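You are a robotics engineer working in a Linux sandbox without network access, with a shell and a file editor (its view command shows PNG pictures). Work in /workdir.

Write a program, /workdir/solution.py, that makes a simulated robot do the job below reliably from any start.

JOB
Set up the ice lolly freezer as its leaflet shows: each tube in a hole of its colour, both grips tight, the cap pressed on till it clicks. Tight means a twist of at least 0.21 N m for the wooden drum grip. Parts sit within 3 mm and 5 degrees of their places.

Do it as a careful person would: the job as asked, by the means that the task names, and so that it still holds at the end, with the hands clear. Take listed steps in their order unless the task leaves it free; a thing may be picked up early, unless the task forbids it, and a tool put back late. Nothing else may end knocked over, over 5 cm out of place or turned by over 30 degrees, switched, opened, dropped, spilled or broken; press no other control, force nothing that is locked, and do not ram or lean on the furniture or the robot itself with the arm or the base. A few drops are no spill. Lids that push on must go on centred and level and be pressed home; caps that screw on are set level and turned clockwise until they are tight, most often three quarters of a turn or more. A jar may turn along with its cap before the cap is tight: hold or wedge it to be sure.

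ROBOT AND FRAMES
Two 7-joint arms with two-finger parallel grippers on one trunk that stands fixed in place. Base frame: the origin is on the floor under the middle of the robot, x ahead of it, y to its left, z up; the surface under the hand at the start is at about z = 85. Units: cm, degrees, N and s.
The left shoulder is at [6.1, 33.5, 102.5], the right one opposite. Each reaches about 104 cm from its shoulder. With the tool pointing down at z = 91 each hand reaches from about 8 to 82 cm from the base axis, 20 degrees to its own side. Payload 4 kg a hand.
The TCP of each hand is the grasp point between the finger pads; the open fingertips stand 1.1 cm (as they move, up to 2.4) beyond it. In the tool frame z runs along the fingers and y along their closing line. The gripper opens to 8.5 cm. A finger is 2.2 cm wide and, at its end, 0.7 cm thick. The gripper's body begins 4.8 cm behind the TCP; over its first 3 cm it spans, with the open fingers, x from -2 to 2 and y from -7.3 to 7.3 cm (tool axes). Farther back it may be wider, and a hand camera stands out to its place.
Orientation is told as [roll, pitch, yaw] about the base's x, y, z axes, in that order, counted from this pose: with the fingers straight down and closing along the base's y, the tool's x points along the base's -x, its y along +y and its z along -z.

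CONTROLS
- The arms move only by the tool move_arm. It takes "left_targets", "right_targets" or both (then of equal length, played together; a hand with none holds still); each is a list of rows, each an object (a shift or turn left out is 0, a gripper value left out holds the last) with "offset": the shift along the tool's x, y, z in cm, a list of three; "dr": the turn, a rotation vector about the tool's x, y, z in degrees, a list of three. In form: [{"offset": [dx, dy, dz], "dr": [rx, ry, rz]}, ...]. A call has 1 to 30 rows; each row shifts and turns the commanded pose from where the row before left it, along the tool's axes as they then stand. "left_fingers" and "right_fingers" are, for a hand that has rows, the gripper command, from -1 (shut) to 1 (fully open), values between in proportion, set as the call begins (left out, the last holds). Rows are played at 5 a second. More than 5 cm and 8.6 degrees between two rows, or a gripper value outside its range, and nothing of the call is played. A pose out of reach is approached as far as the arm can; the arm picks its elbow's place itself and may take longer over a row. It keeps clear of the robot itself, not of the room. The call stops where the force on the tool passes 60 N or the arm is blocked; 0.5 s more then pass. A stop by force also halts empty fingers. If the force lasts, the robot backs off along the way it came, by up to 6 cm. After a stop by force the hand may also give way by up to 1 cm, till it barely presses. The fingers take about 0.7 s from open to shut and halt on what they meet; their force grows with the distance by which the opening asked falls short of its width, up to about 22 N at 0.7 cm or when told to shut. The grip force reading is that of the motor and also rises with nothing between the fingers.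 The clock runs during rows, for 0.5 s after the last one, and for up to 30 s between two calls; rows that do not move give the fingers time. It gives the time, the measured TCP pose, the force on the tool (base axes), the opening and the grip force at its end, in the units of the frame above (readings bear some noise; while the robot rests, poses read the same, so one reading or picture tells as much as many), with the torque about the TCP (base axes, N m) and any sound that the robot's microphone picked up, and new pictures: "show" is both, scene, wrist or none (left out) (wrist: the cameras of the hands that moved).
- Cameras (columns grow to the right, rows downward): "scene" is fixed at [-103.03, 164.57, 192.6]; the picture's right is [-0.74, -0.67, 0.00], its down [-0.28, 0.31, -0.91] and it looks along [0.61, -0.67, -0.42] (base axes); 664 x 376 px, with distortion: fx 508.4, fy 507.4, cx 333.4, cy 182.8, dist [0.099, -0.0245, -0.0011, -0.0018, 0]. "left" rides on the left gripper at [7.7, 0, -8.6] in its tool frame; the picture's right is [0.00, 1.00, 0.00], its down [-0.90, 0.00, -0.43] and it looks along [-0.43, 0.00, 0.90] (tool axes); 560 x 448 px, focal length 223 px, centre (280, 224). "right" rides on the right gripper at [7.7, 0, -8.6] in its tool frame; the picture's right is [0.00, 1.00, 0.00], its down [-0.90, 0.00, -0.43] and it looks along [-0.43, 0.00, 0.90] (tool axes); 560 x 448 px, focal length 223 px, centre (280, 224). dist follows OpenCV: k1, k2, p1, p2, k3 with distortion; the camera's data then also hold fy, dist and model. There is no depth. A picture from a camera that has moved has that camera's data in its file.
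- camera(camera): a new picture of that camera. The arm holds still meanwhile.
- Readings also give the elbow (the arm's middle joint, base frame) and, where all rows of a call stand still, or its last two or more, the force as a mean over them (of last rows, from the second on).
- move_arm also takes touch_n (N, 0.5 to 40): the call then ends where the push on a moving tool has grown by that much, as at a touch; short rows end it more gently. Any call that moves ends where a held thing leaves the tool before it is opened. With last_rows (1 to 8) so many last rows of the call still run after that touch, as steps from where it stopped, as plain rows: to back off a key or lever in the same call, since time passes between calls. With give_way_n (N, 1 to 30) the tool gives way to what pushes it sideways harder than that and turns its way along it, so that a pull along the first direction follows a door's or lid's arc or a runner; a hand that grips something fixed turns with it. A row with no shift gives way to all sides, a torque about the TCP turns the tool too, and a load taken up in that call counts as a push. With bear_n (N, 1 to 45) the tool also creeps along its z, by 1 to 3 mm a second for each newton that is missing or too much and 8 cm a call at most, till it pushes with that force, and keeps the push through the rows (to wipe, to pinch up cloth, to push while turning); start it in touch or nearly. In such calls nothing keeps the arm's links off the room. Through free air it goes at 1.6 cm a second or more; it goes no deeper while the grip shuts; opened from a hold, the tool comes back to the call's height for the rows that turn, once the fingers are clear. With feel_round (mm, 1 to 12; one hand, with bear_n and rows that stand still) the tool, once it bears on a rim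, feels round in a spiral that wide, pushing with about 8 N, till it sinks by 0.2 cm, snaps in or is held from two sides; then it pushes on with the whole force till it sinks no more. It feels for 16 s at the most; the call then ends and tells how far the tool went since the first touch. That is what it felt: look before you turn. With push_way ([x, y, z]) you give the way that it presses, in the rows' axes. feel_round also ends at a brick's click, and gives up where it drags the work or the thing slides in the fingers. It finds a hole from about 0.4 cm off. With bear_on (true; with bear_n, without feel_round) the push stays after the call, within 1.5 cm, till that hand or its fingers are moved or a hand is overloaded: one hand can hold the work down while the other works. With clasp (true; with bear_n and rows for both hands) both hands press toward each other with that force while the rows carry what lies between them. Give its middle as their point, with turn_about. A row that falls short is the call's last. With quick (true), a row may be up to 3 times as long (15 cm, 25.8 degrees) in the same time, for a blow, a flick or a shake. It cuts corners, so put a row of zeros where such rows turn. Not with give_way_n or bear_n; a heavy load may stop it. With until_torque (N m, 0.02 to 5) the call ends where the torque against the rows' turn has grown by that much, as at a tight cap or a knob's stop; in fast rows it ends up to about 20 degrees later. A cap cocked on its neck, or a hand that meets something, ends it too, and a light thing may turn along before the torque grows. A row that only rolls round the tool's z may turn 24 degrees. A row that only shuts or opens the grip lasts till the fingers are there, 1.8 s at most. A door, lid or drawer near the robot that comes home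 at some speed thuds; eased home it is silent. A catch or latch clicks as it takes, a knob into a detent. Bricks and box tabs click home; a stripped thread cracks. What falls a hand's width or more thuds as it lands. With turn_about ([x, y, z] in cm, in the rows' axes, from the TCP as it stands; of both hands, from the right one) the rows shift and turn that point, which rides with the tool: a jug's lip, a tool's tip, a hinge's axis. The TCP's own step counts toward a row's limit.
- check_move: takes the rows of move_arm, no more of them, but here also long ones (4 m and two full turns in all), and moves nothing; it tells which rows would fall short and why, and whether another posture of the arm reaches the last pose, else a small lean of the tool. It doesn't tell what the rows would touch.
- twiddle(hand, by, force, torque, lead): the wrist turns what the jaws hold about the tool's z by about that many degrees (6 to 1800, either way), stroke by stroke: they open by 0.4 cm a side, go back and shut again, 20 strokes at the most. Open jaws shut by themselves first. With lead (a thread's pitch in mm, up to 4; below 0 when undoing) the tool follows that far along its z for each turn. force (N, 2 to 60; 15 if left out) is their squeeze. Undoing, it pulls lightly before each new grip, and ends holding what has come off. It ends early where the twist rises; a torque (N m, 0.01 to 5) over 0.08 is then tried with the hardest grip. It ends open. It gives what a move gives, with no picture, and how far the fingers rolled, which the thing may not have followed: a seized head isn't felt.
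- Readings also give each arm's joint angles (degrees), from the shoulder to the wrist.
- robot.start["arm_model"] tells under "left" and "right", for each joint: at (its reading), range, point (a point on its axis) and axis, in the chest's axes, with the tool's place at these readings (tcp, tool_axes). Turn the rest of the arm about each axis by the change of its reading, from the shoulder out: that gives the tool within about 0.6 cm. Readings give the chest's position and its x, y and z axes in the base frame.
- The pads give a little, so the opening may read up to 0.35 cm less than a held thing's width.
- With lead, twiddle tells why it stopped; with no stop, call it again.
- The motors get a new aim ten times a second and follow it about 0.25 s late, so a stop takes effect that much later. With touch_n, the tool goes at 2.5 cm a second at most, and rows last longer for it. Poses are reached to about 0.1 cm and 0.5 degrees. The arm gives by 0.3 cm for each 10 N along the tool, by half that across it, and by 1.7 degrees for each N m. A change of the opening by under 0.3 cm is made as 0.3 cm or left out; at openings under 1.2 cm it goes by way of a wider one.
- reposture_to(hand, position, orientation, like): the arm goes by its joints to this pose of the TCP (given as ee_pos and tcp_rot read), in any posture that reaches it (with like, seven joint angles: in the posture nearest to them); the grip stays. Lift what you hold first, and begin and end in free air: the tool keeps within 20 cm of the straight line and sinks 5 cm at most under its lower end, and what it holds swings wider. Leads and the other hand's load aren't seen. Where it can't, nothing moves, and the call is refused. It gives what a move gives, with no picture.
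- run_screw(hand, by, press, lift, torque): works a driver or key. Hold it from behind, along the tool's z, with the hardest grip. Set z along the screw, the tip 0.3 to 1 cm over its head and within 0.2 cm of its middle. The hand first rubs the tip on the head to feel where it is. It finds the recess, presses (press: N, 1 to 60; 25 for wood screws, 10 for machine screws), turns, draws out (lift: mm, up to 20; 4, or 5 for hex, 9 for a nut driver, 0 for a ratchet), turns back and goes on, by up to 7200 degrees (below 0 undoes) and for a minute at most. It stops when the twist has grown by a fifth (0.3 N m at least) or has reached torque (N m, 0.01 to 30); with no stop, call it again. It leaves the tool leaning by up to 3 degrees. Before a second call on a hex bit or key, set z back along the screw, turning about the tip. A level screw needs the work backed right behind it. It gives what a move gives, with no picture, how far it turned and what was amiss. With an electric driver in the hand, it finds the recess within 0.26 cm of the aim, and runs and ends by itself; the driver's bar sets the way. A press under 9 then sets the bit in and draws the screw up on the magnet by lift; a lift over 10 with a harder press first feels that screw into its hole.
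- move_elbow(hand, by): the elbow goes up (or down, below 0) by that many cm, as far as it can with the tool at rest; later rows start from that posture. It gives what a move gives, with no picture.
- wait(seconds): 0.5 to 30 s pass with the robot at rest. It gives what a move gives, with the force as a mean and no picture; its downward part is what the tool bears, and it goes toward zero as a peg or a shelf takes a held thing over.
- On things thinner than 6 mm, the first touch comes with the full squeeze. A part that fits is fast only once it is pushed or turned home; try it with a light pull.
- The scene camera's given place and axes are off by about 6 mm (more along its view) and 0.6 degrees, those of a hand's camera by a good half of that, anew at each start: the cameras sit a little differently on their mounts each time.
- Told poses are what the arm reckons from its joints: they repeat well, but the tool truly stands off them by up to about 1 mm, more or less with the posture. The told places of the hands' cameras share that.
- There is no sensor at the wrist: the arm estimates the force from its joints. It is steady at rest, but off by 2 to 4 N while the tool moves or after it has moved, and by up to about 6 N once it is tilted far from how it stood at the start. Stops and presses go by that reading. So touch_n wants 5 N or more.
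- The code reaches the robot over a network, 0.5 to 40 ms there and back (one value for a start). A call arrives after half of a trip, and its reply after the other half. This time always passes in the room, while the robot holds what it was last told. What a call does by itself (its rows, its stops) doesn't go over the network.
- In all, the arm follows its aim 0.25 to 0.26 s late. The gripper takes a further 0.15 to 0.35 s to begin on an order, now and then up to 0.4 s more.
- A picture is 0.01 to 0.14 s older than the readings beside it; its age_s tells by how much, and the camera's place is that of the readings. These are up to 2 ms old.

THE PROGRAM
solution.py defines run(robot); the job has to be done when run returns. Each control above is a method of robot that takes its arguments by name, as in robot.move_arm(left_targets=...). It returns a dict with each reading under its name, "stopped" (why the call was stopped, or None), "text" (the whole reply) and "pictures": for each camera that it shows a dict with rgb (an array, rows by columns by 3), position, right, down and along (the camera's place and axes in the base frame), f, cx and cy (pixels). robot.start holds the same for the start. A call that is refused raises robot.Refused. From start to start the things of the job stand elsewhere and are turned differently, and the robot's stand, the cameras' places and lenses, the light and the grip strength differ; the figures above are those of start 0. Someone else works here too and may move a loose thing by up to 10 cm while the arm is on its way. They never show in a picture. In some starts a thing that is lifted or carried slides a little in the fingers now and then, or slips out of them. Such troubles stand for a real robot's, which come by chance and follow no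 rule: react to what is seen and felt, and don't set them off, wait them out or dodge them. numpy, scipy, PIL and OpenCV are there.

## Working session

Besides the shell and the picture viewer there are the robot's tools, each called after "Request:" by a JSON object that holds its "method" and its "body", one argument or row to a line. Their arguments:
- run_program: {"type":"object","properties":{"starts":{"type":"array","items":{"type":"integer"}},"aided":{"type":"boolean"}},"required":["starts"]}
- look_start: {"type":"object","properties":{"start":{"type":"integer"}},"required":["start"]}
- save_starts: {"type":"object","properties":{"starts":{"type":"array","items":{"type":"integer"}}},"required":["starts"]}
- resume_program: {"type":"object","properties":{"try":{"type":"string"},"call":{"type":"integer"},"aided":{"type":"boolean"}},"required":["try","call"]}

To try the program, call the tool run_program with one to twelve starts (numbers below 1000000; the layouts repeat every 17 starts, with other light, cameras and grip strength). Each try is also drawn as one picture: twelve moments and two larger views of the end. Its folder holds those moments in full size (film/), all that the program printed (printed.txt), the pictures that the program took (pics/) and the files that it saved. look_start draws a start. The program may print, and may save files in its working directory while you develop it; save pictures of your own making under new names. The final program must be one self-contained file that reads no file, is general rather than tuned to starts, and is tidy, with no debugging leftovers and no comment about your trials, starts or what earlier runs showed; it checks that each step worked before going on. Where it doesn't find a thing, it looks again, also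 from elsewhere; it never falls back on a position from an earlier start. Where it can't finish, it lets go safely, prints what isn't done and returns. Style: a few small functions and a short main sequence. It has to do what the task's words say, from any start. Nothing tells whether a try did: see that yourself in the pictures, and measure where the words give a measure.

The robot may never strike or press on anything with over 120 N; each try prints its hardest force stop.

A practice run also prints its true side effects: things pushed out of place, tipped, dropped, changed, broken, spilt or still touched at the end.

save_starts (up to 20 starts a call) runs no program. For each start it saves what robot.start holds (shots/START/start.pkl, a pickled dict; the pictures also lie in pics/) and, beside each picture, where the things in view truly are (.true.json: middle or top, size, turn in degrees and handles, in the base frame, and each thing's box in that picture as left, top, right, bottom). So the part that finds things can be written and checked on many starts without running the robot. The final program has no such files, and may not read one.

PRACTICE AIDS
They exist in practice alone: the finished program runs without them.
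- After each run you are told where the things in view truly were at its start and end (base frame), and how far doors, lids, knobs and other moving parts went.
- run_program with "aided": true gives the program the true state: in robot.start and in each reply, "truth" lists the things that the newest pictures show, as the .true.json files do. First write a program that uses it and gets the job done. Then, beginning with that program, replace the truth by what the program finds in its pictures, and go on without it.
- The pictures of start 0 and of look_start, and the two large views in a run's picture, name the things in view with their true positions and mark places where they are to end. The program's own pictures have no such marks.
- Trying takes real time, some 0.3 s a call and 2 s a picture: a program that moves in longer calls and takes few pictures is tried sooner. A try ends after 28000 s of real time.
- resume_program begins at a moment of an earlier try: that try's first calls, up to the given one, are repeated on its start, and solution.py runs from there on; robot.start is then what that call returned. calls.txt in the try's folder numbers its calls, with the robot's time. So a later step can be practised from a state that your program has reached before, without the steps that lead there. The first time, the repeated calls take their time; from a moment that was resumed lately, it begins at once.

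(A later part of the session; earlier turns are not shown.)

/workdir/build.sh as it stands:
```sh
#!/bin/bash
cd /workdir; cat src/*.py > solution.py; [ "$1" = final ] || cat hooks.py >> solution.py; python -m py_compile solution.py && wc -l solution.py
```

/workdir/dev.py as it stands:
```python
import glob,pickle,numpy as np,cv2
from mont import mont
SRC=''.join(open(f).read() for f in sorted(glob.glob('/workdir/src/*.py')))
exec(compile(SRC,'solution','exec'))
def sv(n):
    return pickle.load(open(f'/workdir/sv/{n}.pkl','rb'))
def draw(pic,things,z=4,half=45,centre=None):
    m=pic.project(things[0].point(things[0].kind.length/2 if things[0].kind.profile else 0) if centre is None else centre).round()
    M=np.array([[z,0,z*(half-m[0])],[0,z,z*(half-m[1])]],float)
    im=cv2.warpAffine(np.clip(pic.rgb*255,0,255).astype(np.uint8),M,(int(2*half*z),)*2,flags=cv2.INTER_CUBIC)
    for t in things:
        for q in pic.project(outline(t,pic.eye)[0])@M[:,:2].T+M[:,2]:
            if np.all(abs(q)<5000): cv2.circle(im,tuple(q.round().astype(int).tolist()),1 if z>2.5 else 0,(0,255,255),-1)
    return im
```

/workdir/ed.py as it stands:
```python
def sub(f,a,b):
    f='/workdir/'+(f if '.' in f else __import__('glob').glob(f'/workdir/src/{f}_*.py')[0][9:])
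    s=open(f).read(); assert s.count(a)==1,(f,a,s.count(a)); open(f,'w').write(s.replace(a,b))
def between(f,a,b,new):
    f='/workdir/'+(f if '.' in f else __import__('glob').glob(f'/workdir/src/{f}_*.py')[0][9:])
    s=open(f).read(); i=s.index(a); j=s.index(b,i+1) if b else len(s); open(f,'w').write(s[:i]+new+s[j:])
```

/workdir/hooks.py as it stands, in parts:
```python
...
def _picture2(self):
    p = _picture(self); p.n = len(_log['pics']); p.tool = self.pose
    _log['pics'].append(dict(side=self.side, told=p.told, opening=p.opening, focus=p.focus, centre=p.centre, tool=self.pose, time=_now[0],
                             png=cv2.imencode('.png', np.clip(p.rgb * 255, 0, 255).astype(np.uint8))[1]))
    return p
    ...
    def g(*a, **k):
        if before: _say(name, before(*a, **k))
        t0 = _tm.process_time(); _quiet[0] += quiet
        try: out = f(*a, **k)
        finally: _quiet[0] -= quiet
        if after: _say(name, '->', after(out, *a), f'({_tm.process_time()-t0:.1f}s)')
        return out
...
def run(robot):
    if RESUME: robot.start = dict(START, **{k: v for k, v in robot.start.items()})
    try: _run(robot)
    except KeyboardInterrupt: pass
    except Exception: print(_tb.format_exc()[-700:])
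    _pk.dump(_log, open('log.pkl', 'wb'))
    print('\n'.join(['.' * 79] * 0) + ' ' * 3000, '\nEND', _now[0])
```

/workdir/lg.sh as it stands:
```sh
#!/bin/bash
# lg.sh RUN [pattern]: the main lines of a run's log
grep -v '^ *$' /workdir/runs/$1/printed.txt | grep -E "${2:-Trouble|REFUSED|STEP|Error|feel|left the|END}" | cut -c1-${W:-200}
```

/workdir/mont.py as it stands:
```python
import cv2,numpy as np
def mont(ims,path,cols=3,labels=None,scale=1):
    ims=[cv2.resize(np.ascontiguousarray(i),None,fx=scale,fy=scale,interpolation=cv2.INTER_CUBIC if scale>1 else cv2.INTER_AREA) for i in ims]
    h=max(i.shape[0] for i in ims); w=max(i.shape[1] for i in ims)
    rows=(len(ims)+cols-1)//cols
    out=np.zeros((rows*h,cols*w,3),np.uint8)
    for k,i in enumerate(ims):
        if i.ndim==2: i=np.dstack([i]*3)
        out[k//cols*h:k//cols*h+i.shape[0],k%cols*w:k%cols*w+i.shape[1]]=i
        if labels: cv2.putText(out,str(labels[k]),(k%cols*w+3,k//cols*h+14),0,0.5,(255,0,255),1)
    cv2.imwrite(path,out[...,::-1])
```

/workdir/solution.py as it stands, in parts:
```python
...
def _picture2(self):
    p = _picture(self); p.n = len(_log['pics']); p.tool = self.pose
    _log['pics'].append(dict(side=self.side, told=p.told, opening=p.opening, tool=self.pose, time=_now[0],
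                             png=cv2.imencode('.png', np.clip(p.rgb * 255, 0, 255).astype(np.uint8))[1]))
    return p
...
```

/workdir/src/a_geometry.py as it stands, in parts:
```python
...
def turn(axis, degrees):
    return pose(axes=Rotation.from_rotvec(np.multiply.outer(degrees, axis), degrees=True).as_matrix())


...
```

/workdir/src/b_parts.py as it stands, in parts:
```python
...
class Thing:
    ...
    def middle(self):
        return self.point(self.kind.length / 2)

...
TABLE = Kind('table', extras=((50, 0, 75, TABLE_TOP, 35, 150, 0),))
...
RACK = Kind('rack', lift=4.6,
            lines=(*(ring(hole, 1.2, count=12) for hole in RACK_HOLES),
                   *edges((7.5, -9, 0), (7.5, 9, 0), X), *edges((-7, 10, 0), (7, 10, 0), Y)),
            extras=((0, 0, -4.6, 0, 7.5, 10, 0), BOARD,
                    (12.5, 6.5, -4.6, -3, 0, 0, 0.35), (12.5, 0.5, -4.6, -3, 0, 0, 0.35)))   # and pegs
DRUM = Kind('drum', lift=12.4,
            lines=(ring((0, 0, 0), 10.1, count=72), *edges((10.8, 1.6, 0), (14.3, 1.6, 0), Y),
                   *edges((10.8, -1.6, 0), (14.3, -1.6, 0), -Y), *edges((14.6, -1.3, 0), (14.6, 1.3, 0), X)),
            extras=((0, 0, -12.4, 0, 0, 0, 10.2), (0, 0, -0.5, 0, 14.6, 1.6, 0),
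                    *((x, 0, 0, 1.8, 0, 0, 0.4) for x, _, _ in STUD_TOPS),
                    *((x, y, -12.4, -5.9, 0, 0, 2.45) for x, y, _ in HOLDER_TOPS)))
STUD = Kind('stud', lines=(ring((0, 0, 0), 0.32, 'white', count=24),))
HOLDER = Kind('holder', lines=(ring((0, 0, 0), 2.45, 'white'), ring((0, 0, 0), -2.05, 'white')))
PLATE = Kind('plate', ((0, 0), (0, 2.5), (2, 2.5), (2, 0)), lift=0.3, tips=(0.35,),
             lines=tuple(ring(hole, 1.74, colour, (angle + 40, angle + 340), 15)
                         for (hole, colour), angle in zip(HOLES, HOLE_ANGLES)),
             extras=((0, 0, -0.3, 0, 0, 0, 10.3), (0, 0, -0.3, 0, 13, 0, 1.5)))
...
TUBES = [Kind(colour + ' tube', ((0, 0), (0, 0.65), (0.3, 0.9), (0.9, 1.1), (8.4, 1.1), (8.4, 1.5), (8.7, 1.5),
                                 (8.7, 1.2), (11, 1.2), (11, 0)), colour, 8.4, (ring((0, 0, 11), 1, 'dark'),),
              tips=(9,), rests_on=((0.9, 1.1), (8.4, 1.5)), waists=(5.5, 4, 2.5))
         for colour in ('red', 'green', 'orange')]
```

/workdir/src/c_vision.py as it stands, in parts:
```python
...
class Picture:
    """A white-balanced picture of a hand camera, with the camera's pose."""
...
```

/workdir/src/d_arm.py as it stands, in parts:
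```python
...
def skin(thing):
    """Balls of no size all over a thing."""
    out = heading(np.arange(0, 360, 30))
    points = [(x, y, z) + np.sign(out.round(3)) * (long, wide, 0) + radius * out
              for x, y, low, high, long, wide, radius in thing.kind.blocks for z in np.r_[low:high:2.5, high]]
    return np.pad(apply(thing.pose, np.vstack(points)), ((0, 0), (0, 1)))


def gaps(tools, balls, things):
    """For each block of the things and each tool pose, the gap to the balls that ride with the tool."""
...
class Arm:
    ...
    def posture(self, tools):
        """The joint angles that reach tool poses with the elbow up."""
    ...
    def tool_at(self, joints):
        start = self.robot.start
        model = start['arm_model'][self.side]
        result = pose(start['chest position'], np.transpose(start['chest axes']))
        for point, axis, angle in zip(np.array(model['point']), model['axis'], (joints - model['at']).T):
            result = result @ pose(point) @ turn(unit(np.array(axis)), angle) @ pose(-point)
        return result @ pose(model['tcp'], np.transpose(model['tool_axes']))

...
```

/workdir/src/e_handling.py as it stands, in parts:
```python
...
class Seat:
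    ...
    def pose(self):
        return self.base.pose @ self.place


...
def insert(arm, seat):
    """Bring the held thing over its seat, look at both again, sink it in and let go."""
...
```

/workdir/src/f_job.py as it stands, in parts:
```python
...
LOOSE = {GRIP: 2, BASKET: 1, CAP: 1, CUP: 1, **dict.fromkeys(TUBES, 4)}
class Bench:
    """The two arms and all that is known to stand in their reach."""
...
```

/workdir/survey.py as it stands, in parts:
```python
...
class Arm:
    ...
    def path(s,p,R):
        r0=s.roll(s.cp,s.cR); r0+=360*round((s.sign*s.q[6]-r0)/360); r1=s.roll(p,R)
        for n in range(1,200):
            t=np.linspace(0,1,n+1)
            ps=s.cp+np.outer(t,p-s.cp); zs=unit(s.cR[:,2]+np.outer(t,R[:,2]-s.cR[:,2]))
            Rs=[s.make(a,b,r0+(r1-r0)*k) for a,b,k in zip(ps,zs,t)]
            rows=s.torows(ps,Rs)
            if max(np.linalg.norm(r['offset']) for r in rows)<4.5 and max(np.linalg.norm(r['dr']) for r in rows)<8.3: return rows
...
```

```bash
cd /workdir && cat > lv.py <<'EOF'
"""view fits of a run's log: python lv.py RUN fitno[:picidx] ..."""
from dev import *
import sys
KINDS={k.name:k for k in [*LOOSE,DRUM,PLATE,RACK,STUD,HOLDER]}
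_L={}
def log(run):
    if run not in _L: _L[run]=pickle.load(open(f'/workdir/runs/{run}/log.pkl','rb'))
    return _L[run]
def pic(run,n,mount):
    d=log(run)['pics'][n]; p=Picture.__new__(Picture)
    p.told=d['told']; p.mount=mount; p.opening=d['opening']; p.tool=d['tool']; p.focus=d.get('focus',223.); p.centre=d.get('centre',np.array([280.,224.]))
    p.rgb=cv2.imdecode(d['png'],1).astype(np.float32)/255; p.n=n
    return p
def getfit(run,k):
    f=log(run)['fits'][k]; m=f['mount'].copy()
    return Thing(KINDS[f['kind']],f['start'].copy(),0,f['sunk']),Thing(KINDS[f['kind']],f['end'].copy(),f['score'],f['sunk']),[pic(run,n,m) for n in f['pics']],f['spread']
if __name__=='__main__':
    ims=[];labs=[];z,half,cols=2,80,4
    for a in sys.argv[1:]:
        if '_start' in a: run=a; continue
        if '=' in a: exec(a); continue
        k,*i=map(int,a.split(':')); s,e,P,_=getfit(run,k)
        for p in ([P[j] for j in i] or P): ims.append(draw(p,[e],z=z,half=half)); labs.append(f'{run[-3:]} #{k} p{p.n} {e.score:.2f}')
    mont(ims,'/workdir/v/a.png',cols=cols,labels=labs)
EOF
python - <<'EOF'
import pickle
for n in (0,1,4,9):
    s=pickle.load(open(f'/workdir/shots/{n}/start.pkl','rb'))
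    print([(s['pictures'][k]['f'],s['pictures'][k]['cx'],s['pictures'][k]['cy'],s['pictures'][k]['rgb'].shape) for k in ('left','right')])
EOF
python - <<'EOF'
import sys; sys.path.insert(0,'/workdir')
from ed import *
sub('hooks.py',"opening=p.opening, tool=self.pose,","opening=p.opening, focus=p.focus, centre=p.centre, tool=self.pose,")
EOF
```

```text
[(222.9, 280.0, 224.0, (448, 560, 3)), (222.9, 280.0, 224.0, (448, 560, 3))]
[(222.9, 280.0, 224.0, (448, 560, 3)), (222.9, 280.0, 224.0, (448, 560, 3))]
[(222.9, 280.0, 224.0, (448, 560, 3)), (222.9, 280.0, 224.0, (448, 560, 3))]
[(222.9, 280.0, 224.0, (448, 560, 3)), (222.9, 280.0, 224.0, (448, 560, 3))]
```

```bash
cd /workdir && W=200 ./lg.sh 016_start4 . | grep -v repost | awk '/^\[(110[0-9]|11[1-9][0-9])\]/' | grep -E 'fit|sight|lower|feel|twid|hold|touch' | cut -c1-190 | head -44; python lv.py z=2.5 half=64 016_start9 30 36 016_start1 25 39
```

```text
[1100]     r move_a 9 {'touch_n': 8} [ 30.66 -26.59  87.67] F [-0.4 -0.2  1.3] w 3.28 q [ 18   9   2 135   3  35 111]
[1118] check_hold lean -90.1 foot [5.45 0.   1.38]
[1118]   fit#116 green tube [ 37.94   0.3  117.93] ax[0.   0.67 0.74] s0.56 moved [-0.    0.27 -0.17] [ 3.  0. -0.] pics [107]
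[1118]   fit#117 green tube [ 37.94   0.3  117.93] ax[0.   0.67 0.74] s0.56 moved [-0.    0.27 -0.17] [ 3.  0. -0.] pics [107]
[1118]   fit#118 green tube [ 37.94   0.29 117.89] ax[0.   0.66 0.75] s0.52 moved [-0.    0.2   0.01] [-0.2  0.  -0. ] pics [107]
[1118] check_hold -> lean -87.1 foot [5.38 0.   1.98] (0.1s)
[1124]   fit#119 green tube [ 38.12   0.17 117.99] ax[-0.02  0.67  0.74] s0.56 moved [ 0.18 -0.13  0.06] [-0.2 -1.   0.9] pics [108]
[1127]   fit#120 green tube [ 38.17   0.02 117.9 ] ax[-0.03  0.69  0.73] s0.56 moved [ 0.05 -0.15 -0.09] [-1.4 -0.4  0.3] pics [108, 109]
[1129]     l move_a 9 {'touch_n': 8} [ 37.99   4.1  122.23] F [-1.8  1.3 -1. ] w 3.52 q [  1   1 -13  88 -42  79 124]
[1149] check_hold lean -0.1 foot [ 0.02  0.   11.46]
[1149]   fit#121 green tube [ 30.46  12.7  107.53] ax[-0.01  0.    1.  ] s0.17 moved [ 0.14 -0.05  0.39] [-0.1 -0.5 -0. ] pics [110]
[1149]   fit#122 green tube [ 31.32  12.46 106.75] ax[-0.13  0.04  0.99] s0.17 moved [ 0.1  -0.04  0.14] [ 0.3  1.2 -0.7] pics [110]
[1149]   fit#123 green tube [ 29.64  12.92 107.55] ax[ 0.15 -0.04  0.99] s0.18 moved [ 0.21 -0.08  0.33] [-0.  -0.1 -0.2] pics [110]
[1149] check_hold -> lean -0.1 foot [ 0.02  0.   11.46] (0.1s)
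[1149]   fit#124 plate [35.53 17.89 99.62] ax[-0.  0.  1.] s0.55 moved [-0.01 -0.02 -0.01] [ 0.  -0.  -0.2] pics [110]
[1152]     l move_a 10 {'touch_n': 6} [ 30.3   12.75 110.14] F [-3.7  2.   0.3] w 2.36 q [ 25   1 -14  96   0  83 -24] stopped in row 6 (left hand): the force on the tool changed by as much 
[1152] lower -> short 8.45 aside [-0.05 -0.04] (0.0s)
[1160]     l move_a 2 {'bear_n': 7, 'feel_round': 4} [ 30.49  12.96 108.53] F [-2.6  1.8  0.1] w 2.36 q [ 26  -5 -16 104   3  72 -27] the left tool went since the first touch: [0.16, 0.23, -
[1161]     l move_a 13 {'touch_n': 6} [ 30.55  12.92 108.43] F [-3.1  3.7 -0.7] w 2.36 q [ 26  -5 -16 105   3  71 -27] stopped in row 2 (left hand): the force on the tool changed by as much 
[1161] lower -> short 6.74 aside [0.2  0.13] (0.0s)
[1165] check_hold lean -0.1 foot [ 0.02  0.   11.46]
[1165]   fit#125 green tube [ 30.52  12.66 107.5 ] ax[-0.01  0.01  1.  ] s0.14 moved [ 0.2  -0.07  0.38] [-0.1 -0.4 -0. ] pics [111]
[1165]   fit#126 green tube [ 31.45  12.42 106.74] ax[-0.16  0.05  0.99] s0.20 moved [ 0.23 -0.06  0.14] [-0.2 -0.5  0.3] pics [111]
[1165]   fit#127 green tube [ 30.07  12.78 106.24] ax[ 0.07 -0.01  1.  ] s0.15 moved [ 0.16 -0.06  0.1 ] [ 0.   0.1 -0.5] pics [111]
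[1165] check_hold -> lean -0.1 foot [ 0.02  0.   11.46] (0.1s)
[1165]   fit#128 plate [35.52 17.9  99.62] ax[-0.  0.  1.] s0.57 moved [-0.02 -0.01 -0.01] [ 0.   0.  -0.1] pics [111]
[1169]     l move_a 10 {'touch_n': 6} [ 30.32  12.71 109.63] F [-3.5  1.7  2.1] w 2.36 q [ 25   1 -14  96   0  82 -24] stopped in row 10 (left hand): the force on the tool changed by as much
[1169] lower -> short 7.95 aside [-0.02 -0.08] (0.0s)
[1174]     l move_a 2 {'bear_n': 7, 'feel_round': 4} [ 30.21  12.8  108.32] F [-4.5  1.5  1.6] w 2.36 q [ 26  -5 -16 105   2  72 -26] the left tool went since the first touch: [-0.09, 0.03, 
[1175]     l move_a 13 {'touch_n': 6} [ 30.26  12.76 108.14] F [-2.1  1.9 -0.5] w 2.36 q [ 26  -5 -16 105   3  71 -26] stopped in row 3 (left hand): the force on the tool changed by as much 
[1175] lower -> short 6.46 aside [-0.08 -0.03] (0.0s)
[1179] check_hold lean -0.1 foot [ 0.02  0.   11.46]
[1179]   fit#129 green tube [ 30.57  12.73 107.45] ax[-0.    0.01  1.  ] s0.13 moved [ 0.17 -0.04  0.34] [-0.1 -0.1  0.2] pics [112]
[1179]   fit#130 green tube [ 31.59  12.46 106.86] ax[-0.15  0.04  0.99] s0.17 moved [ 0.28 -0.07  0.27] [0.1 0.5 0.1] pics [112]
[1179]   fit#131 green tube [ 29.57  13.01 106.15] ax[ 0.15 -0.04  0.99] s0.14 moved [ 0.06 -0.01 -0.03] [ 0.2  0.3 -1.1] pics [112]
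[1179] check_hold -> lean -0.1 foot [ 0.02  0.   11.46] (0.1s)
[1179]   fit#132 plate [35.55 17.9  99.62] ax[-0.  0.  1.] s0.54 moved [ 0.01 -0.01 -0.  ] [ 0.   0.  -0.1] pics [112]
[1182]     l move_a 10 {'touch_n': 6} [ 30.29  12.78 109.34] F [-3.2  2.1  5.4] w 2.36 q [ 25   1 -15  97   0  82 -24]
[1185]     l move_a 14 {'touch_n': 6} [ 30.3   12.81 104.67] F [-2.6  2.6 -0.2] w 2.2 q [ 25   2 -15 104   0  74 -25] stopped in row 11 (left hand): the force on the tool changed by as much 
[1185] lower -> short 2.98 aside [-0.07  0.01] (0.0s)
```

View /workdir/v/a.png

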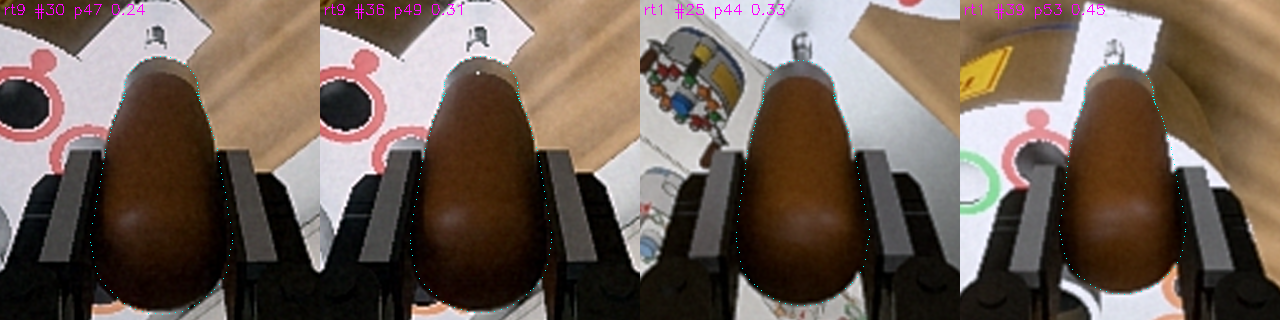

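```bash
cd /workdir && W=200 ./lg.sh 016_start4 . | awk '/^\[(110[0-9]|11[1-4][0-9])\]/' | grep -E 'move_a|repost' | cut -c1-150; W=220 ./lg.sh 016_start0 . | grep -v repost | awk '/^\[(13[5-9][0-9]|14[01][0-9])\]/' | grep -E 'fit|sight|lower|feel|twid|hold|touch' | tail -22; python lv.py z=2 half=80 016_start4 116 119 120:1 121
```

```text
[1100]     r move_a 9 {'touch_n': 8} [ 30.66 -26.59  87.67] F [-0.4 -0.2  1.3] w 3.28 q [ 18   9   2 135   3  35 111]
[1101]     r move_a 1 {'right_fingers': -1.0} [ 30.66 -26.59  87.69] F [-0.3 -0.7  1.3] w 2.12 q [ 19   9   2 135   4  35 110]
[1103]     r move_a 7  [ 30.36 -26.17 100.24] F [-0.6 -0.4  0.1] w 2.12 q [ 19  -5   0 120   3  64 110]
[1103]     r repost 0  [ 30.36 -26.17 100.24] F [-0.6 -0.4  0.1] w 2.12 q [ 19  -5   0 120   3  64 110]
[1107]     r move_a 15  [ 32.24 -19.32 103.03] F [-1.  -0.5 -0.2] w 2.12 q [ 17  -3  -2 113  -9  66  58]
[1110]     r move_a 15  [ 34.26 -12.58 107.13] F [-1.6 -1.3 -0.8] w 2.12 q [ 16  -1  -2 107 -21  68   6]
[1114]     r move_a 14  [ 36.25  -6.11 112.48] F [-1.3 -0.6 -0.9] w 2.12 q [ 16   2  -2 100 -33  71 -46]
[1117]     r move_a 14  [ 37.93  -1.   119.06] F [-1.8 -0.4 -0.4] w 2.12 q [ 16   3  -1  93 -45  74 -98]
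[1119]     l move_a 1 {'left_fingers': -0.17647058823529416} [ 35.02  56.03 120.03] F [-2.   0.3  0.9] w 3.52 q [-34   9   5  69  -1 103  40]
[1124]     l repost 0  [ 37.97  12.6  131.66] F [-3.8  0.  -1.7] w 3.52 q [ -7   3  -7  68 -43 104 122]
[1126]     l move_a 5  [ 37.87   6.74 125.33] F [-3.1 -2.2 -1.2] w 3.52 q [ -1   1 -11  82 -41  88 123]
[1129]     l move_a 9 {'touch_n': 8} [ 37.99   4.1  122.23] F [-1.8  1.3 -1. ] w 3.52 q [  1   1 -13  88 -42  79 124]
[1130]     l move_a 1 {'left_fingers': -1.0} [ 37.98   4.12 122.22] F [-3.   1.9 -1. ] w 2.36 q [  1   1 -13  88 -42  79 124]
[1131]     r move_a 1 {'right_fingers': -0.24235294117647055} [ 38.01  -1.   119.05] F [-1.7  0.   0.3] w 3.28 q [ 16   3  -1  93 -45  74 -97]
[1133]     r move_a 5  [ 38.1   -7.4  125.41] F [-0.5 -0.3  0.5] w 3.28 q [ 10   1   4  84 -45  89 -98]
[1140]     r repost 0  [ 34.98 -56.03 120.09] F [-0.1 -0.1  0.5] w 3.28 q [-37   8   2  69   0 103  39]
[1148]     l repost 0  [ 30.34  12.79 113.1 ] F [-3.3 -0.9  0.4] w 2.36 q [ 25   1 -14  90   0  89 -24]
[1362]   fit#155 cup [26.59  9.02 98.81] ax[-0.01 -0.01  1.  ] s0.17 moved [-0.08 -0.09  0.06] [ 0.4 -0.3 -0.2] pics [134]
[1362]   fit#156 cup [26.15  8.58 98.66] ax[0.11 0.11 0.99] s0.25 moved [-0.07 -0.07 -0.14] [ 0.   0.  -0.1] pics [134]
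[1362]   fit#157 cup [26.16  8.59 98.57] ax[0.1  0.1  0.99] s0.21 moved [-0.06 -0.06  0.07] [ 0.4 -0.4 -0.2] pics [134]
[1362] check_hold -> lean 9.2 foot [-1.3  -0.    7.44] (0.0s)
[1362]   fit#158 plate [35.52 18.   99.67] ax[-0. -0.  1.] s0.00 moved [0. 0. 0.] [0. 0. 0.] pics [134]
[1374]   fit#159 plate [35.52 18.05 99.67] ax[-0. -0.  1.] s0.50 moved [-0.    0.05  0.  ] [-0.  -0.   0.1] pics [135]
[1374]   fit#160 holder [26.64  9.15 92.46] ax[-0. -0.  1.] s0.59 moved [-0.07 -0.06  0.  ] [0. 0. 0.] pics [135]
[1374] sight -> 0.59 [ 8.9  -8.91 -6.2 ] (0.3s)
[1384]   fit#161 plate [35.58 18.04 99.68] ax[-0. -0.  1.] s0.54 moved [0.06 0.03 0.01] [-0.   0.  -0.1] pics [136]
[1384]   fit#162 holder [44.45 26.89 92.49] ax[-0. -0.  1.] s0.04 moved [0.02 0.   0.  ] [0. 0. 0.] pics [136]
[1384] sight -> 0.04 [-8.84  8.84 -6.2 ] (0.1s)
[1398] check_hold lean 9.2 foot [-1.3  -0.    7.44]
[1398]   fit#163 cup [26.72  9.16 98.46] ax[0.01 0.01 1.  ] s0.22 moved [ 0.05  0.04 -0.22] [-0.6  0.6 -0.2] pics [137]
[1398]   fit#164 cup [26.25  8.66 98.03] ax[0.13 0.12 0.98] s0.32 moved [0.05 0.02 0.28] [-1.   1.4 -1.5] pics [137]
[1398]   fit#165 cup [26.51  8.92 98.14] ax[0.05 0.04 1.  ] s0.26 moved [0.05 0.02 0.04] [ 0.4  0.  -1.3] pics [137]
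[1398] check_hold -> lean 19.8 foot [-2.61 -0.01  7.83] (0.0s)
[1398]   fit#166 plate [35.5  17.9  99.63] ax[-0. -0.  1.] s0.52 moved [-0.03 -0.1  -0.04] [-0.   0.   0.1] pics [137]
[1402]     r move_a 10 {'touch_n': 6} [ 26.45   8.95 100.22] F [ 0.5 -0.2  2.4] w 3.7 q [ 67  12  -2 105  12  45 -29] stopped in row 10 (right hand): the force on the tool changed by as much as was asked; the commanded p
[1402] lower -> short 3.55 aside [0.   0.09] (0.0s)
[1415]     r move_a 2 {'bear_n': 7, 'feel_round': 4} [ 25.91   8.29 100.35] F [ 3.3 -2.2 10.7] w 3.7 q [ 67  11  -3 106  12  45 -29] the right tool went since the first touch: [-0.53, -0.62, 0.13]
[1417]     r move_a 5 {'touch_n': 6} [ 25.84   8.39 100.36] F [ 0.9 -0.1  3. ] w 3.7 q [ 67  11  -3 106  12  45 -29] stopped in row 5 (right hand): the force on the tool changed by as much as was asked; the commanded pos
[1417] lower -> short 3.69 aside [-0.61 -0.47] (0.0s)
```

View /workdir/v/a.png

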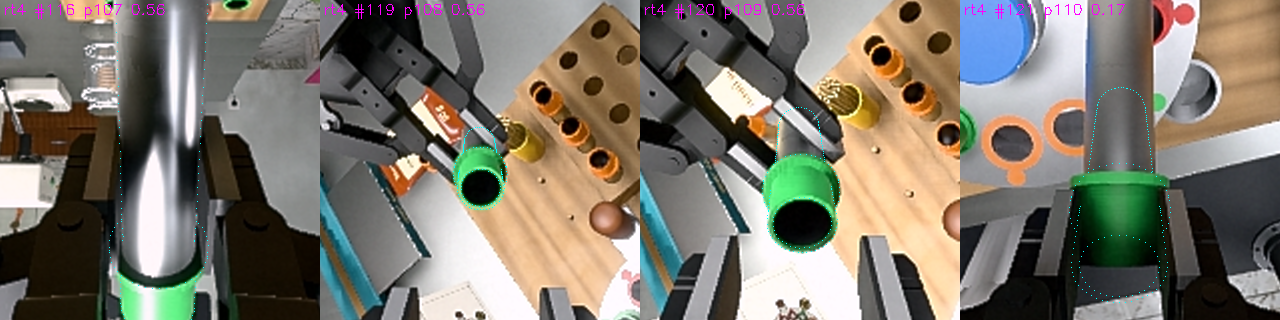

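```bash
cd /workdir && cat > t4.py <<'EOF'
from lv import *
np.set_printoptions(precision=2,suppress=True,linewidth=200)
run='016_start4'; c=pickle.load(open(f'runs/{run}/steps.pkl','rb'))[-1]
KINDS['table']=TABLE
class R: start=pickle.load(open('shots/4/start.pkl','rb'))
b=Bench(R); b.things[:]=[Thing(KINDS[k],p,s,u) for k,p,s,u in c['things']]
a=b.left; L=log(run)['pics']
q0=np.array([1,1,-13,88,-42,79,124.]); q1=np.array([25,1,-14,90,0,89,-24.])
held=Thing(TUBES[1],pose((0,0,11.46))@turn(Y,180)); balls=skin(held)
ob=[t for t in b.things if t.middle[2]>93]; names=[t.kind.name for t in ob for _ in t.kind.blocks]
for name,q in (('real',q1),('model',a.posture(L[110]['tool']))):
    path=a.tool_at(np.linspace(q0,q,21)); g=gaps(path,balls,ob)
    print(name,q,g.min(0),names[g.min(1).argmin()]); print((path@held.pose)[::4,:3,3])
print(a.tool_at(q1)[:3,3],L[110]['tool'][:3,3],L[110]['tool'][:3,0])
EOF
python t4.py; grep -n -A3 -B3 ' 114[0-9]\.' runs/016_start4/calls.txt | head -20; ls runs/016_start4/film | head -20
```

```text
real [ 25.   1. -14.  90.   0.  89. -24.] [9.99 8.73 7.49 6.29 5.22 4.18 3.26 2.49 1.94 1.61 1.55 1.69 1.92 2.36 2.81 2.52 1.96 1.55 1.3  1.29 1.53] red tube
[[ 38.56  -3.94 114.45]
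 [ 35.19  -1.7  110.18]
 [ 32.63   1.37 106.69]
 [ 31.     5.   104.05]
 [ 30.35   8.91 102.34]
 [ 30.66  12.81 101.6 ]]
model [ 40.27   0.74   0.    90.16  -0.27  89.19 -24.86] [9.99 8.75 7.54 6.39 5.36 4.36 3.52 2.82 2.35 2.06 2.03 2.11 2.28 2.67 3.08 3.12 2.59 2.11 1.8  1.69 1.68] red tube
[[ 38.56  -3.94 114.45]
 [ 35.03  -1.86 110.18]
 [ 32.33   1.08 106.69]
 [ 30.59   4.59 104.06]
 [ 29.87   8.37 102.37]
 [ 30.12  12.13 101.64]]
[ 30.68  12.85 113.06] [ 30.34  12.78 113.1 ] [ 0.96 -0.27 -0.  ]
522-522 1130.1 s move_arm
523-523 1131.2 s move_arm
524-524 1132.8 s move_arm
525:525 1140.3 s reposture_to
526:526 1148.5 s reposture_to
527:527 1149.2 s move_arm
528:528 1149.2 s camera
529-529 1150.5 s move_arm
530-530 1152.2 s move_arm
531-531 1160.0 s move_arm
00_0s.png
01_30s.png
02_69s.png
03_106s.png
04_153s.png
05_200s.png
06_271s.png
07_356s.png
08_546s.png
09_848s.png
10_1051s.png
11_1228s.png
```

```bash
cd /workdir && W=220 ./lg.sh 016_start0 . | grep -v repost | awk '/^\[(13[0-5][0-9]|136[0-2])\]/' | grep -E 'fit|sight|lower|feel|twid|hold|touch|fingers' | tail -16 | cut -c1-170; python lv.py z=2 half=80 016_start0 153 154:1 155 163 160
```

```text
[1319]   fit#150 holder [26.64  9.13 92.46] ax[-0. -0.  1.] s0.59 moved [-0.07 -0.06  0.  ] [0. 0. 0.] pics [130]
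[1319] sight -> 0.59 [ 8.9  -8.91 -6.2 ] (0.1s)
[1329]   fit#151 plate [35.59 18.04 99.68] ax[-0. -0.  1.] s0.54 moved [0.07 0.04 0.01] [-0.  0. -0.] pics [131]
[1329]   fit#152 holder [44.47 26.9  92.5 ] ax[-0. -0.  1.] s0.05 moved [0.04 0.01 0.  ] [0. 0. 0.] pics [131]
[1329] sight -> 0.05 [-8.84  8.84 -6.2 ] (0.1s)
[1337]     r move_a 1 {'right_fingers': 0.15294117647058836} [ 35.   -55.98 120.  ] F [0.6 1.4 1.9] w 4.88 q [-36   9   3  69   0 103  39]
[1343]   fit#153 cup [ 49.2  -18.99  89.01] ax[0. 0. 1.] s0.36 moved [-0.05  0.01 -0.04] [0.  0.  1.9] pics [132]
[1345]   fit#154 cup [ 49.22 -18.98  89.02] ax[0. 0. 1.] s0.41 moved [0.02 0.   0.01] [0.  0.  5.3] pics [132, 133]
[1348]     r move_a 8 {'touch_n': 8} [ 49.19 -18.93  93.09] F [-1.4 -0.6  1.4] w 4.88 q [ 15  26  -5  95   2  59 130]
[1349]     r move_a 1 {'right_fingers': -1.0} [ 49.21 -18.96  93.18] F [-1.4 -0.3  0.8] w 3.76 q [ 15  26  -5  94   2  60 131]
[1362] check_hold lean 0.2 foot [-0.04  0.    7.41]
[1362]   fit#155 cup [26.59  9.02 98.81] ax[-0.01 -0.01  1.  ] s0.17 moved [-0.08 -0.09  0.06] [ 0.4 -0.3 -0.2] pics [134]
[1362]   fit#156 cup [26.15  8.58 98.66] ax[0.11 0.11 0.99] s0.25 moved [-0.07 -0.07 -0.14] [ 0.   0.  -0.1] pics [134]
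[1362]   fit#157 cup [26.16  8.59 98.57] ax[0.1  0.1  0.99] s0.21 moved [-0.06 -0.06  0.07] [ 0.4 -0.4 -0.2] pics [134]
[1362] check_hold -> lean 9.2 foot [-1.3  -0.    7.44] (0.0s)
[1362]   fit#158 plate [35.52 18.   99.67] ax[-0. -0.  1.] s0.00 moved [0. 0. 0.] [0. 0. 0.] pics [134]
```

View /workdir/v/a.png

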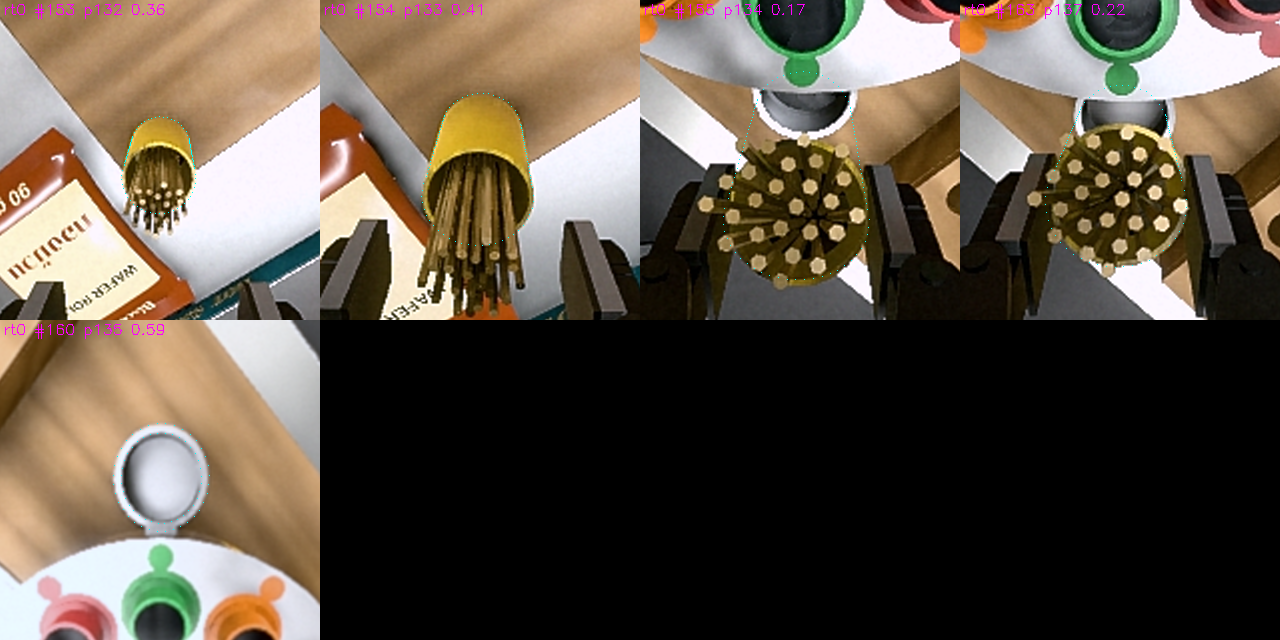

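```bash
cd /workdir; ls; wc -l src/*.py; cat src/a_geometry.py src/b_parts.py
```

```text
__pycache__
base.py
build.sh
c1.py
c2.py
c3.py
c4.py
cal0.py
cal1.py
calL0.pkl
calR0.pkl
dev.py
ed.py
fake.py
geo.py
hooks.py
lg.sh
lv.py
m1.py
m2.py
m3.py
m4.py
m5.py
mont.py
o1
o2
pics
resume.py
runs
shots
solution.py
src
start0
survey.py
sv
t1.py
t2.py
t3.py
t4.py
v
   65 src/a_geometry.py
  106 src/b_parts.py
  263 src/c_vision.py
  212 src/d_arm.py
  210 src/e_handling.py
  250 src/f_job.py
 1106 total
"""Set up the ice lolly freezer in the order of its leaflet.

Plate onto the studs, both grips screwed tight, salt basket, cap, red, green and orange tubes,
stick cup. Every part is found by fitting its outline to pictures from the hand cameras.
Lengths are in cm; a pose is a 4 x 4 matrix in the base frame.
"""
from dataclasses import dataclass, replace
from itertools import product

import cv2
import numpy as np
from scipy.spatial.transform import Rotation

X, Y, UP = np.eye(3)
DOWN = np.diag([-1.0, 1.0, -1.0])     # the tool's axes at roll = pitch = yaw = 0


class Trouble(Exception):
    """A step did not go as it should."""


# ------------------------------------------------------------------ geometry

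def unit(v):
    return v / (np.linalg.norm(v, axis=-1, keepdims=True) + 1e-12)


def dot(a, b):
    return (a * b).sum(-1)


def pose(place=(0, 0, 0), axes=np.eye(3)):
    place = np.asarray(place, float)
    result = np.zeros(np.broadcast_shapes(place.shape[:-1], axes.shape[:-2]) + (4, 4))
    result[..., :3, :3], result[..., :3, 3], result[..., 3, 3] = axes, place, 1
    return result


def frame(place, z, x):
    """The pose with this z axis and with its x axis as near to x as can be."""
    z = unit(np.asarray(z, float))
    y = unit(np.cross(z, x))
    return pose(place, np.stack(np.broadcast_arrays(np.cross(y, z), y, z), -1))


def turn(axis, degrees):
    return pose(axes=Rotation.from_rotvec(np.multiply.outer(degrees, axis), degrees=True).as_matrix())


def heading(degrees):
    a = np.radians(degrees)
    return np.stack([np.cos(a), np.sin(a), 0 * a], -1)


def apply(poses, points):
    return points @ np.swapaxes(poses[..., :3, :3], -1, -2) + poses[..., None, :3, 3]


def nudge(step):
    """The pose of a small shift and rotation vector."""
    return pose(step[:3], Rotation.from_rotvec(step[3:]).as_matrix())


inverse = np.linalg.inv


# ------------------------------------------------------------------ the parts

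@dataclass(frozen=True, eq=False)
class Kind:
    """A part's shape, with z along its axis."""
    name: str
    profile: tuple = ()       # (height, radius) corners of its turned body, from the foot up
    colour: str = None
    painted: float = 0        # the body is bare steel up to this height
    lines: tuple = ()         # edges seen from above: (points, outward normals, colour within)
    extras: tuple = ()        # further blocks that it fills, see blocks
    lift: float = 0           # the height of its origin as it stands
    tips: tuple = ()          # heights that the fingertips may reach down to, taking it by its head
    rests_on: tuple = ()      # the two corners that it lies on, if it can lie
    waists: tuple = ()        # heights at which it may be taken as it lies

    @property
    def length(self):
        return max((s for s, _ in self.profile), default=0)

    @property
    def girth(self):
        return max((r for _, r in self.profile), default=1)

    def radius(self, height):
        return np.interp(height, *zip(*self.profile))

    @property
    def blocks(self):
        """Upright boxes with round corners: x, y, bottom, top, half length, half width, added radius."""
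        pairs = zip(self.profile, self.profile[1:])
        return [(0, 0, s0, s1, 0, 0, max(r0, r1)) for (s0, r0), (s1, r1) in pairs if s1 > s0] + [*self.extras]


@dataclass(eq=False)
class Thing:
    kind: Kind
    pose: np.ndarray
    score: float = 0          # how well the pictures bore it out
    sunk: float = -np.inf     # it is hidden up to this height

    def point(self, height):
        return self.pose[:3, 3] + height * self.pose[:3, 2]

    @property
    def middle(self):
        return self.point(self.kind.length / 2)

    @property
    def lying(self):
        return abs(self.pose[2, 2]) < 0.5


def ring(centre, radius, colour=None, arc=(0, 360), count=36):
    """A level circle; with a radius below 0 the colour lies outside it."""
    normals = heading(np.linspace(*arc, count, endpoint=False))
    return np.asarray(centre) + radius * normals, normals, colour


def edges(start, end, normal):
    """A straight edge and its twin across the middle."""
    return [(side * np.linspace(start, end, 12), side * np.tile(normal, (12, 1)), None) for side in (1, -1)]


TABLE_TOP, BOARD_TOP = 85, 85.8
HOLE_ANGLES = 15 + 30 * np.arange(12)
HOLES = list(zip(7.3 * heading(HOLE_ANGLES), ['red', 'green', 'orange', 'orange', 'green', 'red'] * 2))
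RACK_HOLES = [np.array([x, y, 0]) for x in (-5, 0, 5) for y in (-7.5, -2.5, 2.5, 7.5)]
STUD_TOPS = [np.array([x, 0, 1.4]) for x in (13, -13)]             # in the plate's axes
HOLDER_TOPS = [12.5 * heading(a) - 6.2 * UP for a in (-45, 135)]   # likewise; it is at one of them

TABLE = Kind('table', extras=((50, 0, 75, TABLE_TOP, 35, 150, 0),))
SHOULDER = Kind('shoulder', extras=((0, 0, -30, 35, 0, 0, 5.5),))
BOARD = (6, 28, -5.4, -4.6, 17, 40, 0)       # a block in the rack's axes
RACK = Kind('rack', lift=4.6,
            lines=(*(ring(hole, 1.2, count=12) for hole in RACK_HOLES),
                   *edges((7.5, -9, 0), (7.5, 9, 0), X), *edges((-7, 10, 0), (7, 10, 0), Y)),
            extras=((0, 0, -4.6, 0, 7.5, 10, 0), BOARD,
                    (12.5, 6.5, -4.6, -3, 0, 0, 0.35), (12.5, 0.5, -4.6, -3, 0, 0, 0.35)))   # and pegs
DRUM = Kind('drum', lift=12.4,
            lines=(ring((0, 0, 0), 10.1, count=72), *edges((10.8, 1.6, 0), (14.3, 1.6, 0), Y),
                   *edges((10.8, -1.6, 0), (14.3, -1.6, 0), -Y), *edges((14.6, -1.3, 0), (14.6, 1.3, 0), X)),
            extras=((0, 0, -12.4, 0, 0, 0, 10.2), (0, 0, -0.5, 0, 14.6, 1.6, 0),
                    *((x, 0, 0, 1.8, 0, 0, 0.4) for x, _, _ in STUD_TOPS),
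                    *((x, y, -12.4, -5.9, 0, 0, 2.45) for x, y, _ in HOLDER_TOPS)))
STUD = Kind('stud', lines=(ring((0, 0, 0), 0.32, 'white', count=24),))
HOLDER = Kind('holder', lines=(ring((0, 0, 0), 2.45, 'white'), ring((0, 0, 0), -2.05, 'white')))
PLATE = Kind('plate', ((0, 0), (0, 2.5), (2, 2.5), (2, 0)), lift=0.3, tips=(0.35,),
             lines=tuple(ring(hole, 1.74, colour, (angle + 40, angle + 340), 15)
                         for (hole, colour), angle in zip(HOLES, HOLE_ANGLES)),
             extras=((0, 0, -0.3, 0, 0, 0, 10.3), (0, 0, -0.3, 0, 13, 0, 1.5)))
GRIP = Kind('grip', ((0, 0), (0, 1.15), (1.25, 1.15), (2.5, 1.31), (4, 1.4), (6.9, 1.4), (7.4, 1.28),
                     (7.78, 1), (7.95, 0.6), (7.95, 0)), 'brown', 1.25,
            tips=(4.8, 5.5), rests_on=((4, 1.4), (6.9, 1.4)), waists=(2.6, 3.2, 4.2, 5.2))
BASKET = Kind('basket', ((0, 0), (0, 1.45), (0.6, 1.9), (6.1, 1.9), (6.1, 2.5), (6.4, 2.5), (6.4, 1.9),
                         (7.7, 1.9), (7.7, 0)), 'white', lines=(ring((0, 0, 7.7), -1.75, 'white'),),
              tips=(6.55,), rests_on=((0.6, 1.9), (6.1, 2.5)), waists=(3.2, 2.2))
CAP = Kind('cap', ((0, 0), (0, 2.35), (1.68, 2.35), (1.68, 0)), 'blue', tips=(0.45,))
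CUP = Kind('cup', ((0, 0), (0, 1.9), (6.5, 1.9), (6.5, 0)), 'yellow', tips=(5.1,),
           extras=((0, 0, 6.5, 11, 0, 0, 1.5),))
TUBES = [Kind(colour + ' tube', ((0, 0), (0, 0.65), (0.3, 0.9), (0.9, 1.1), (8.4, 1.1), (8.4, 1.5), (8.7, 1.5),
                                 (8.7, 1.2), (11, 1.2), (11, 0)), colour, 8.4, (ring((0, 0, 11), 1, 'dark'),),
              tips=(9,), rests_on=((0.9, 1.1), (8.4, 1.5)), waists=(5.5, 4, 2.5))
         for colour in ('red', 'green', 'orange')]
```

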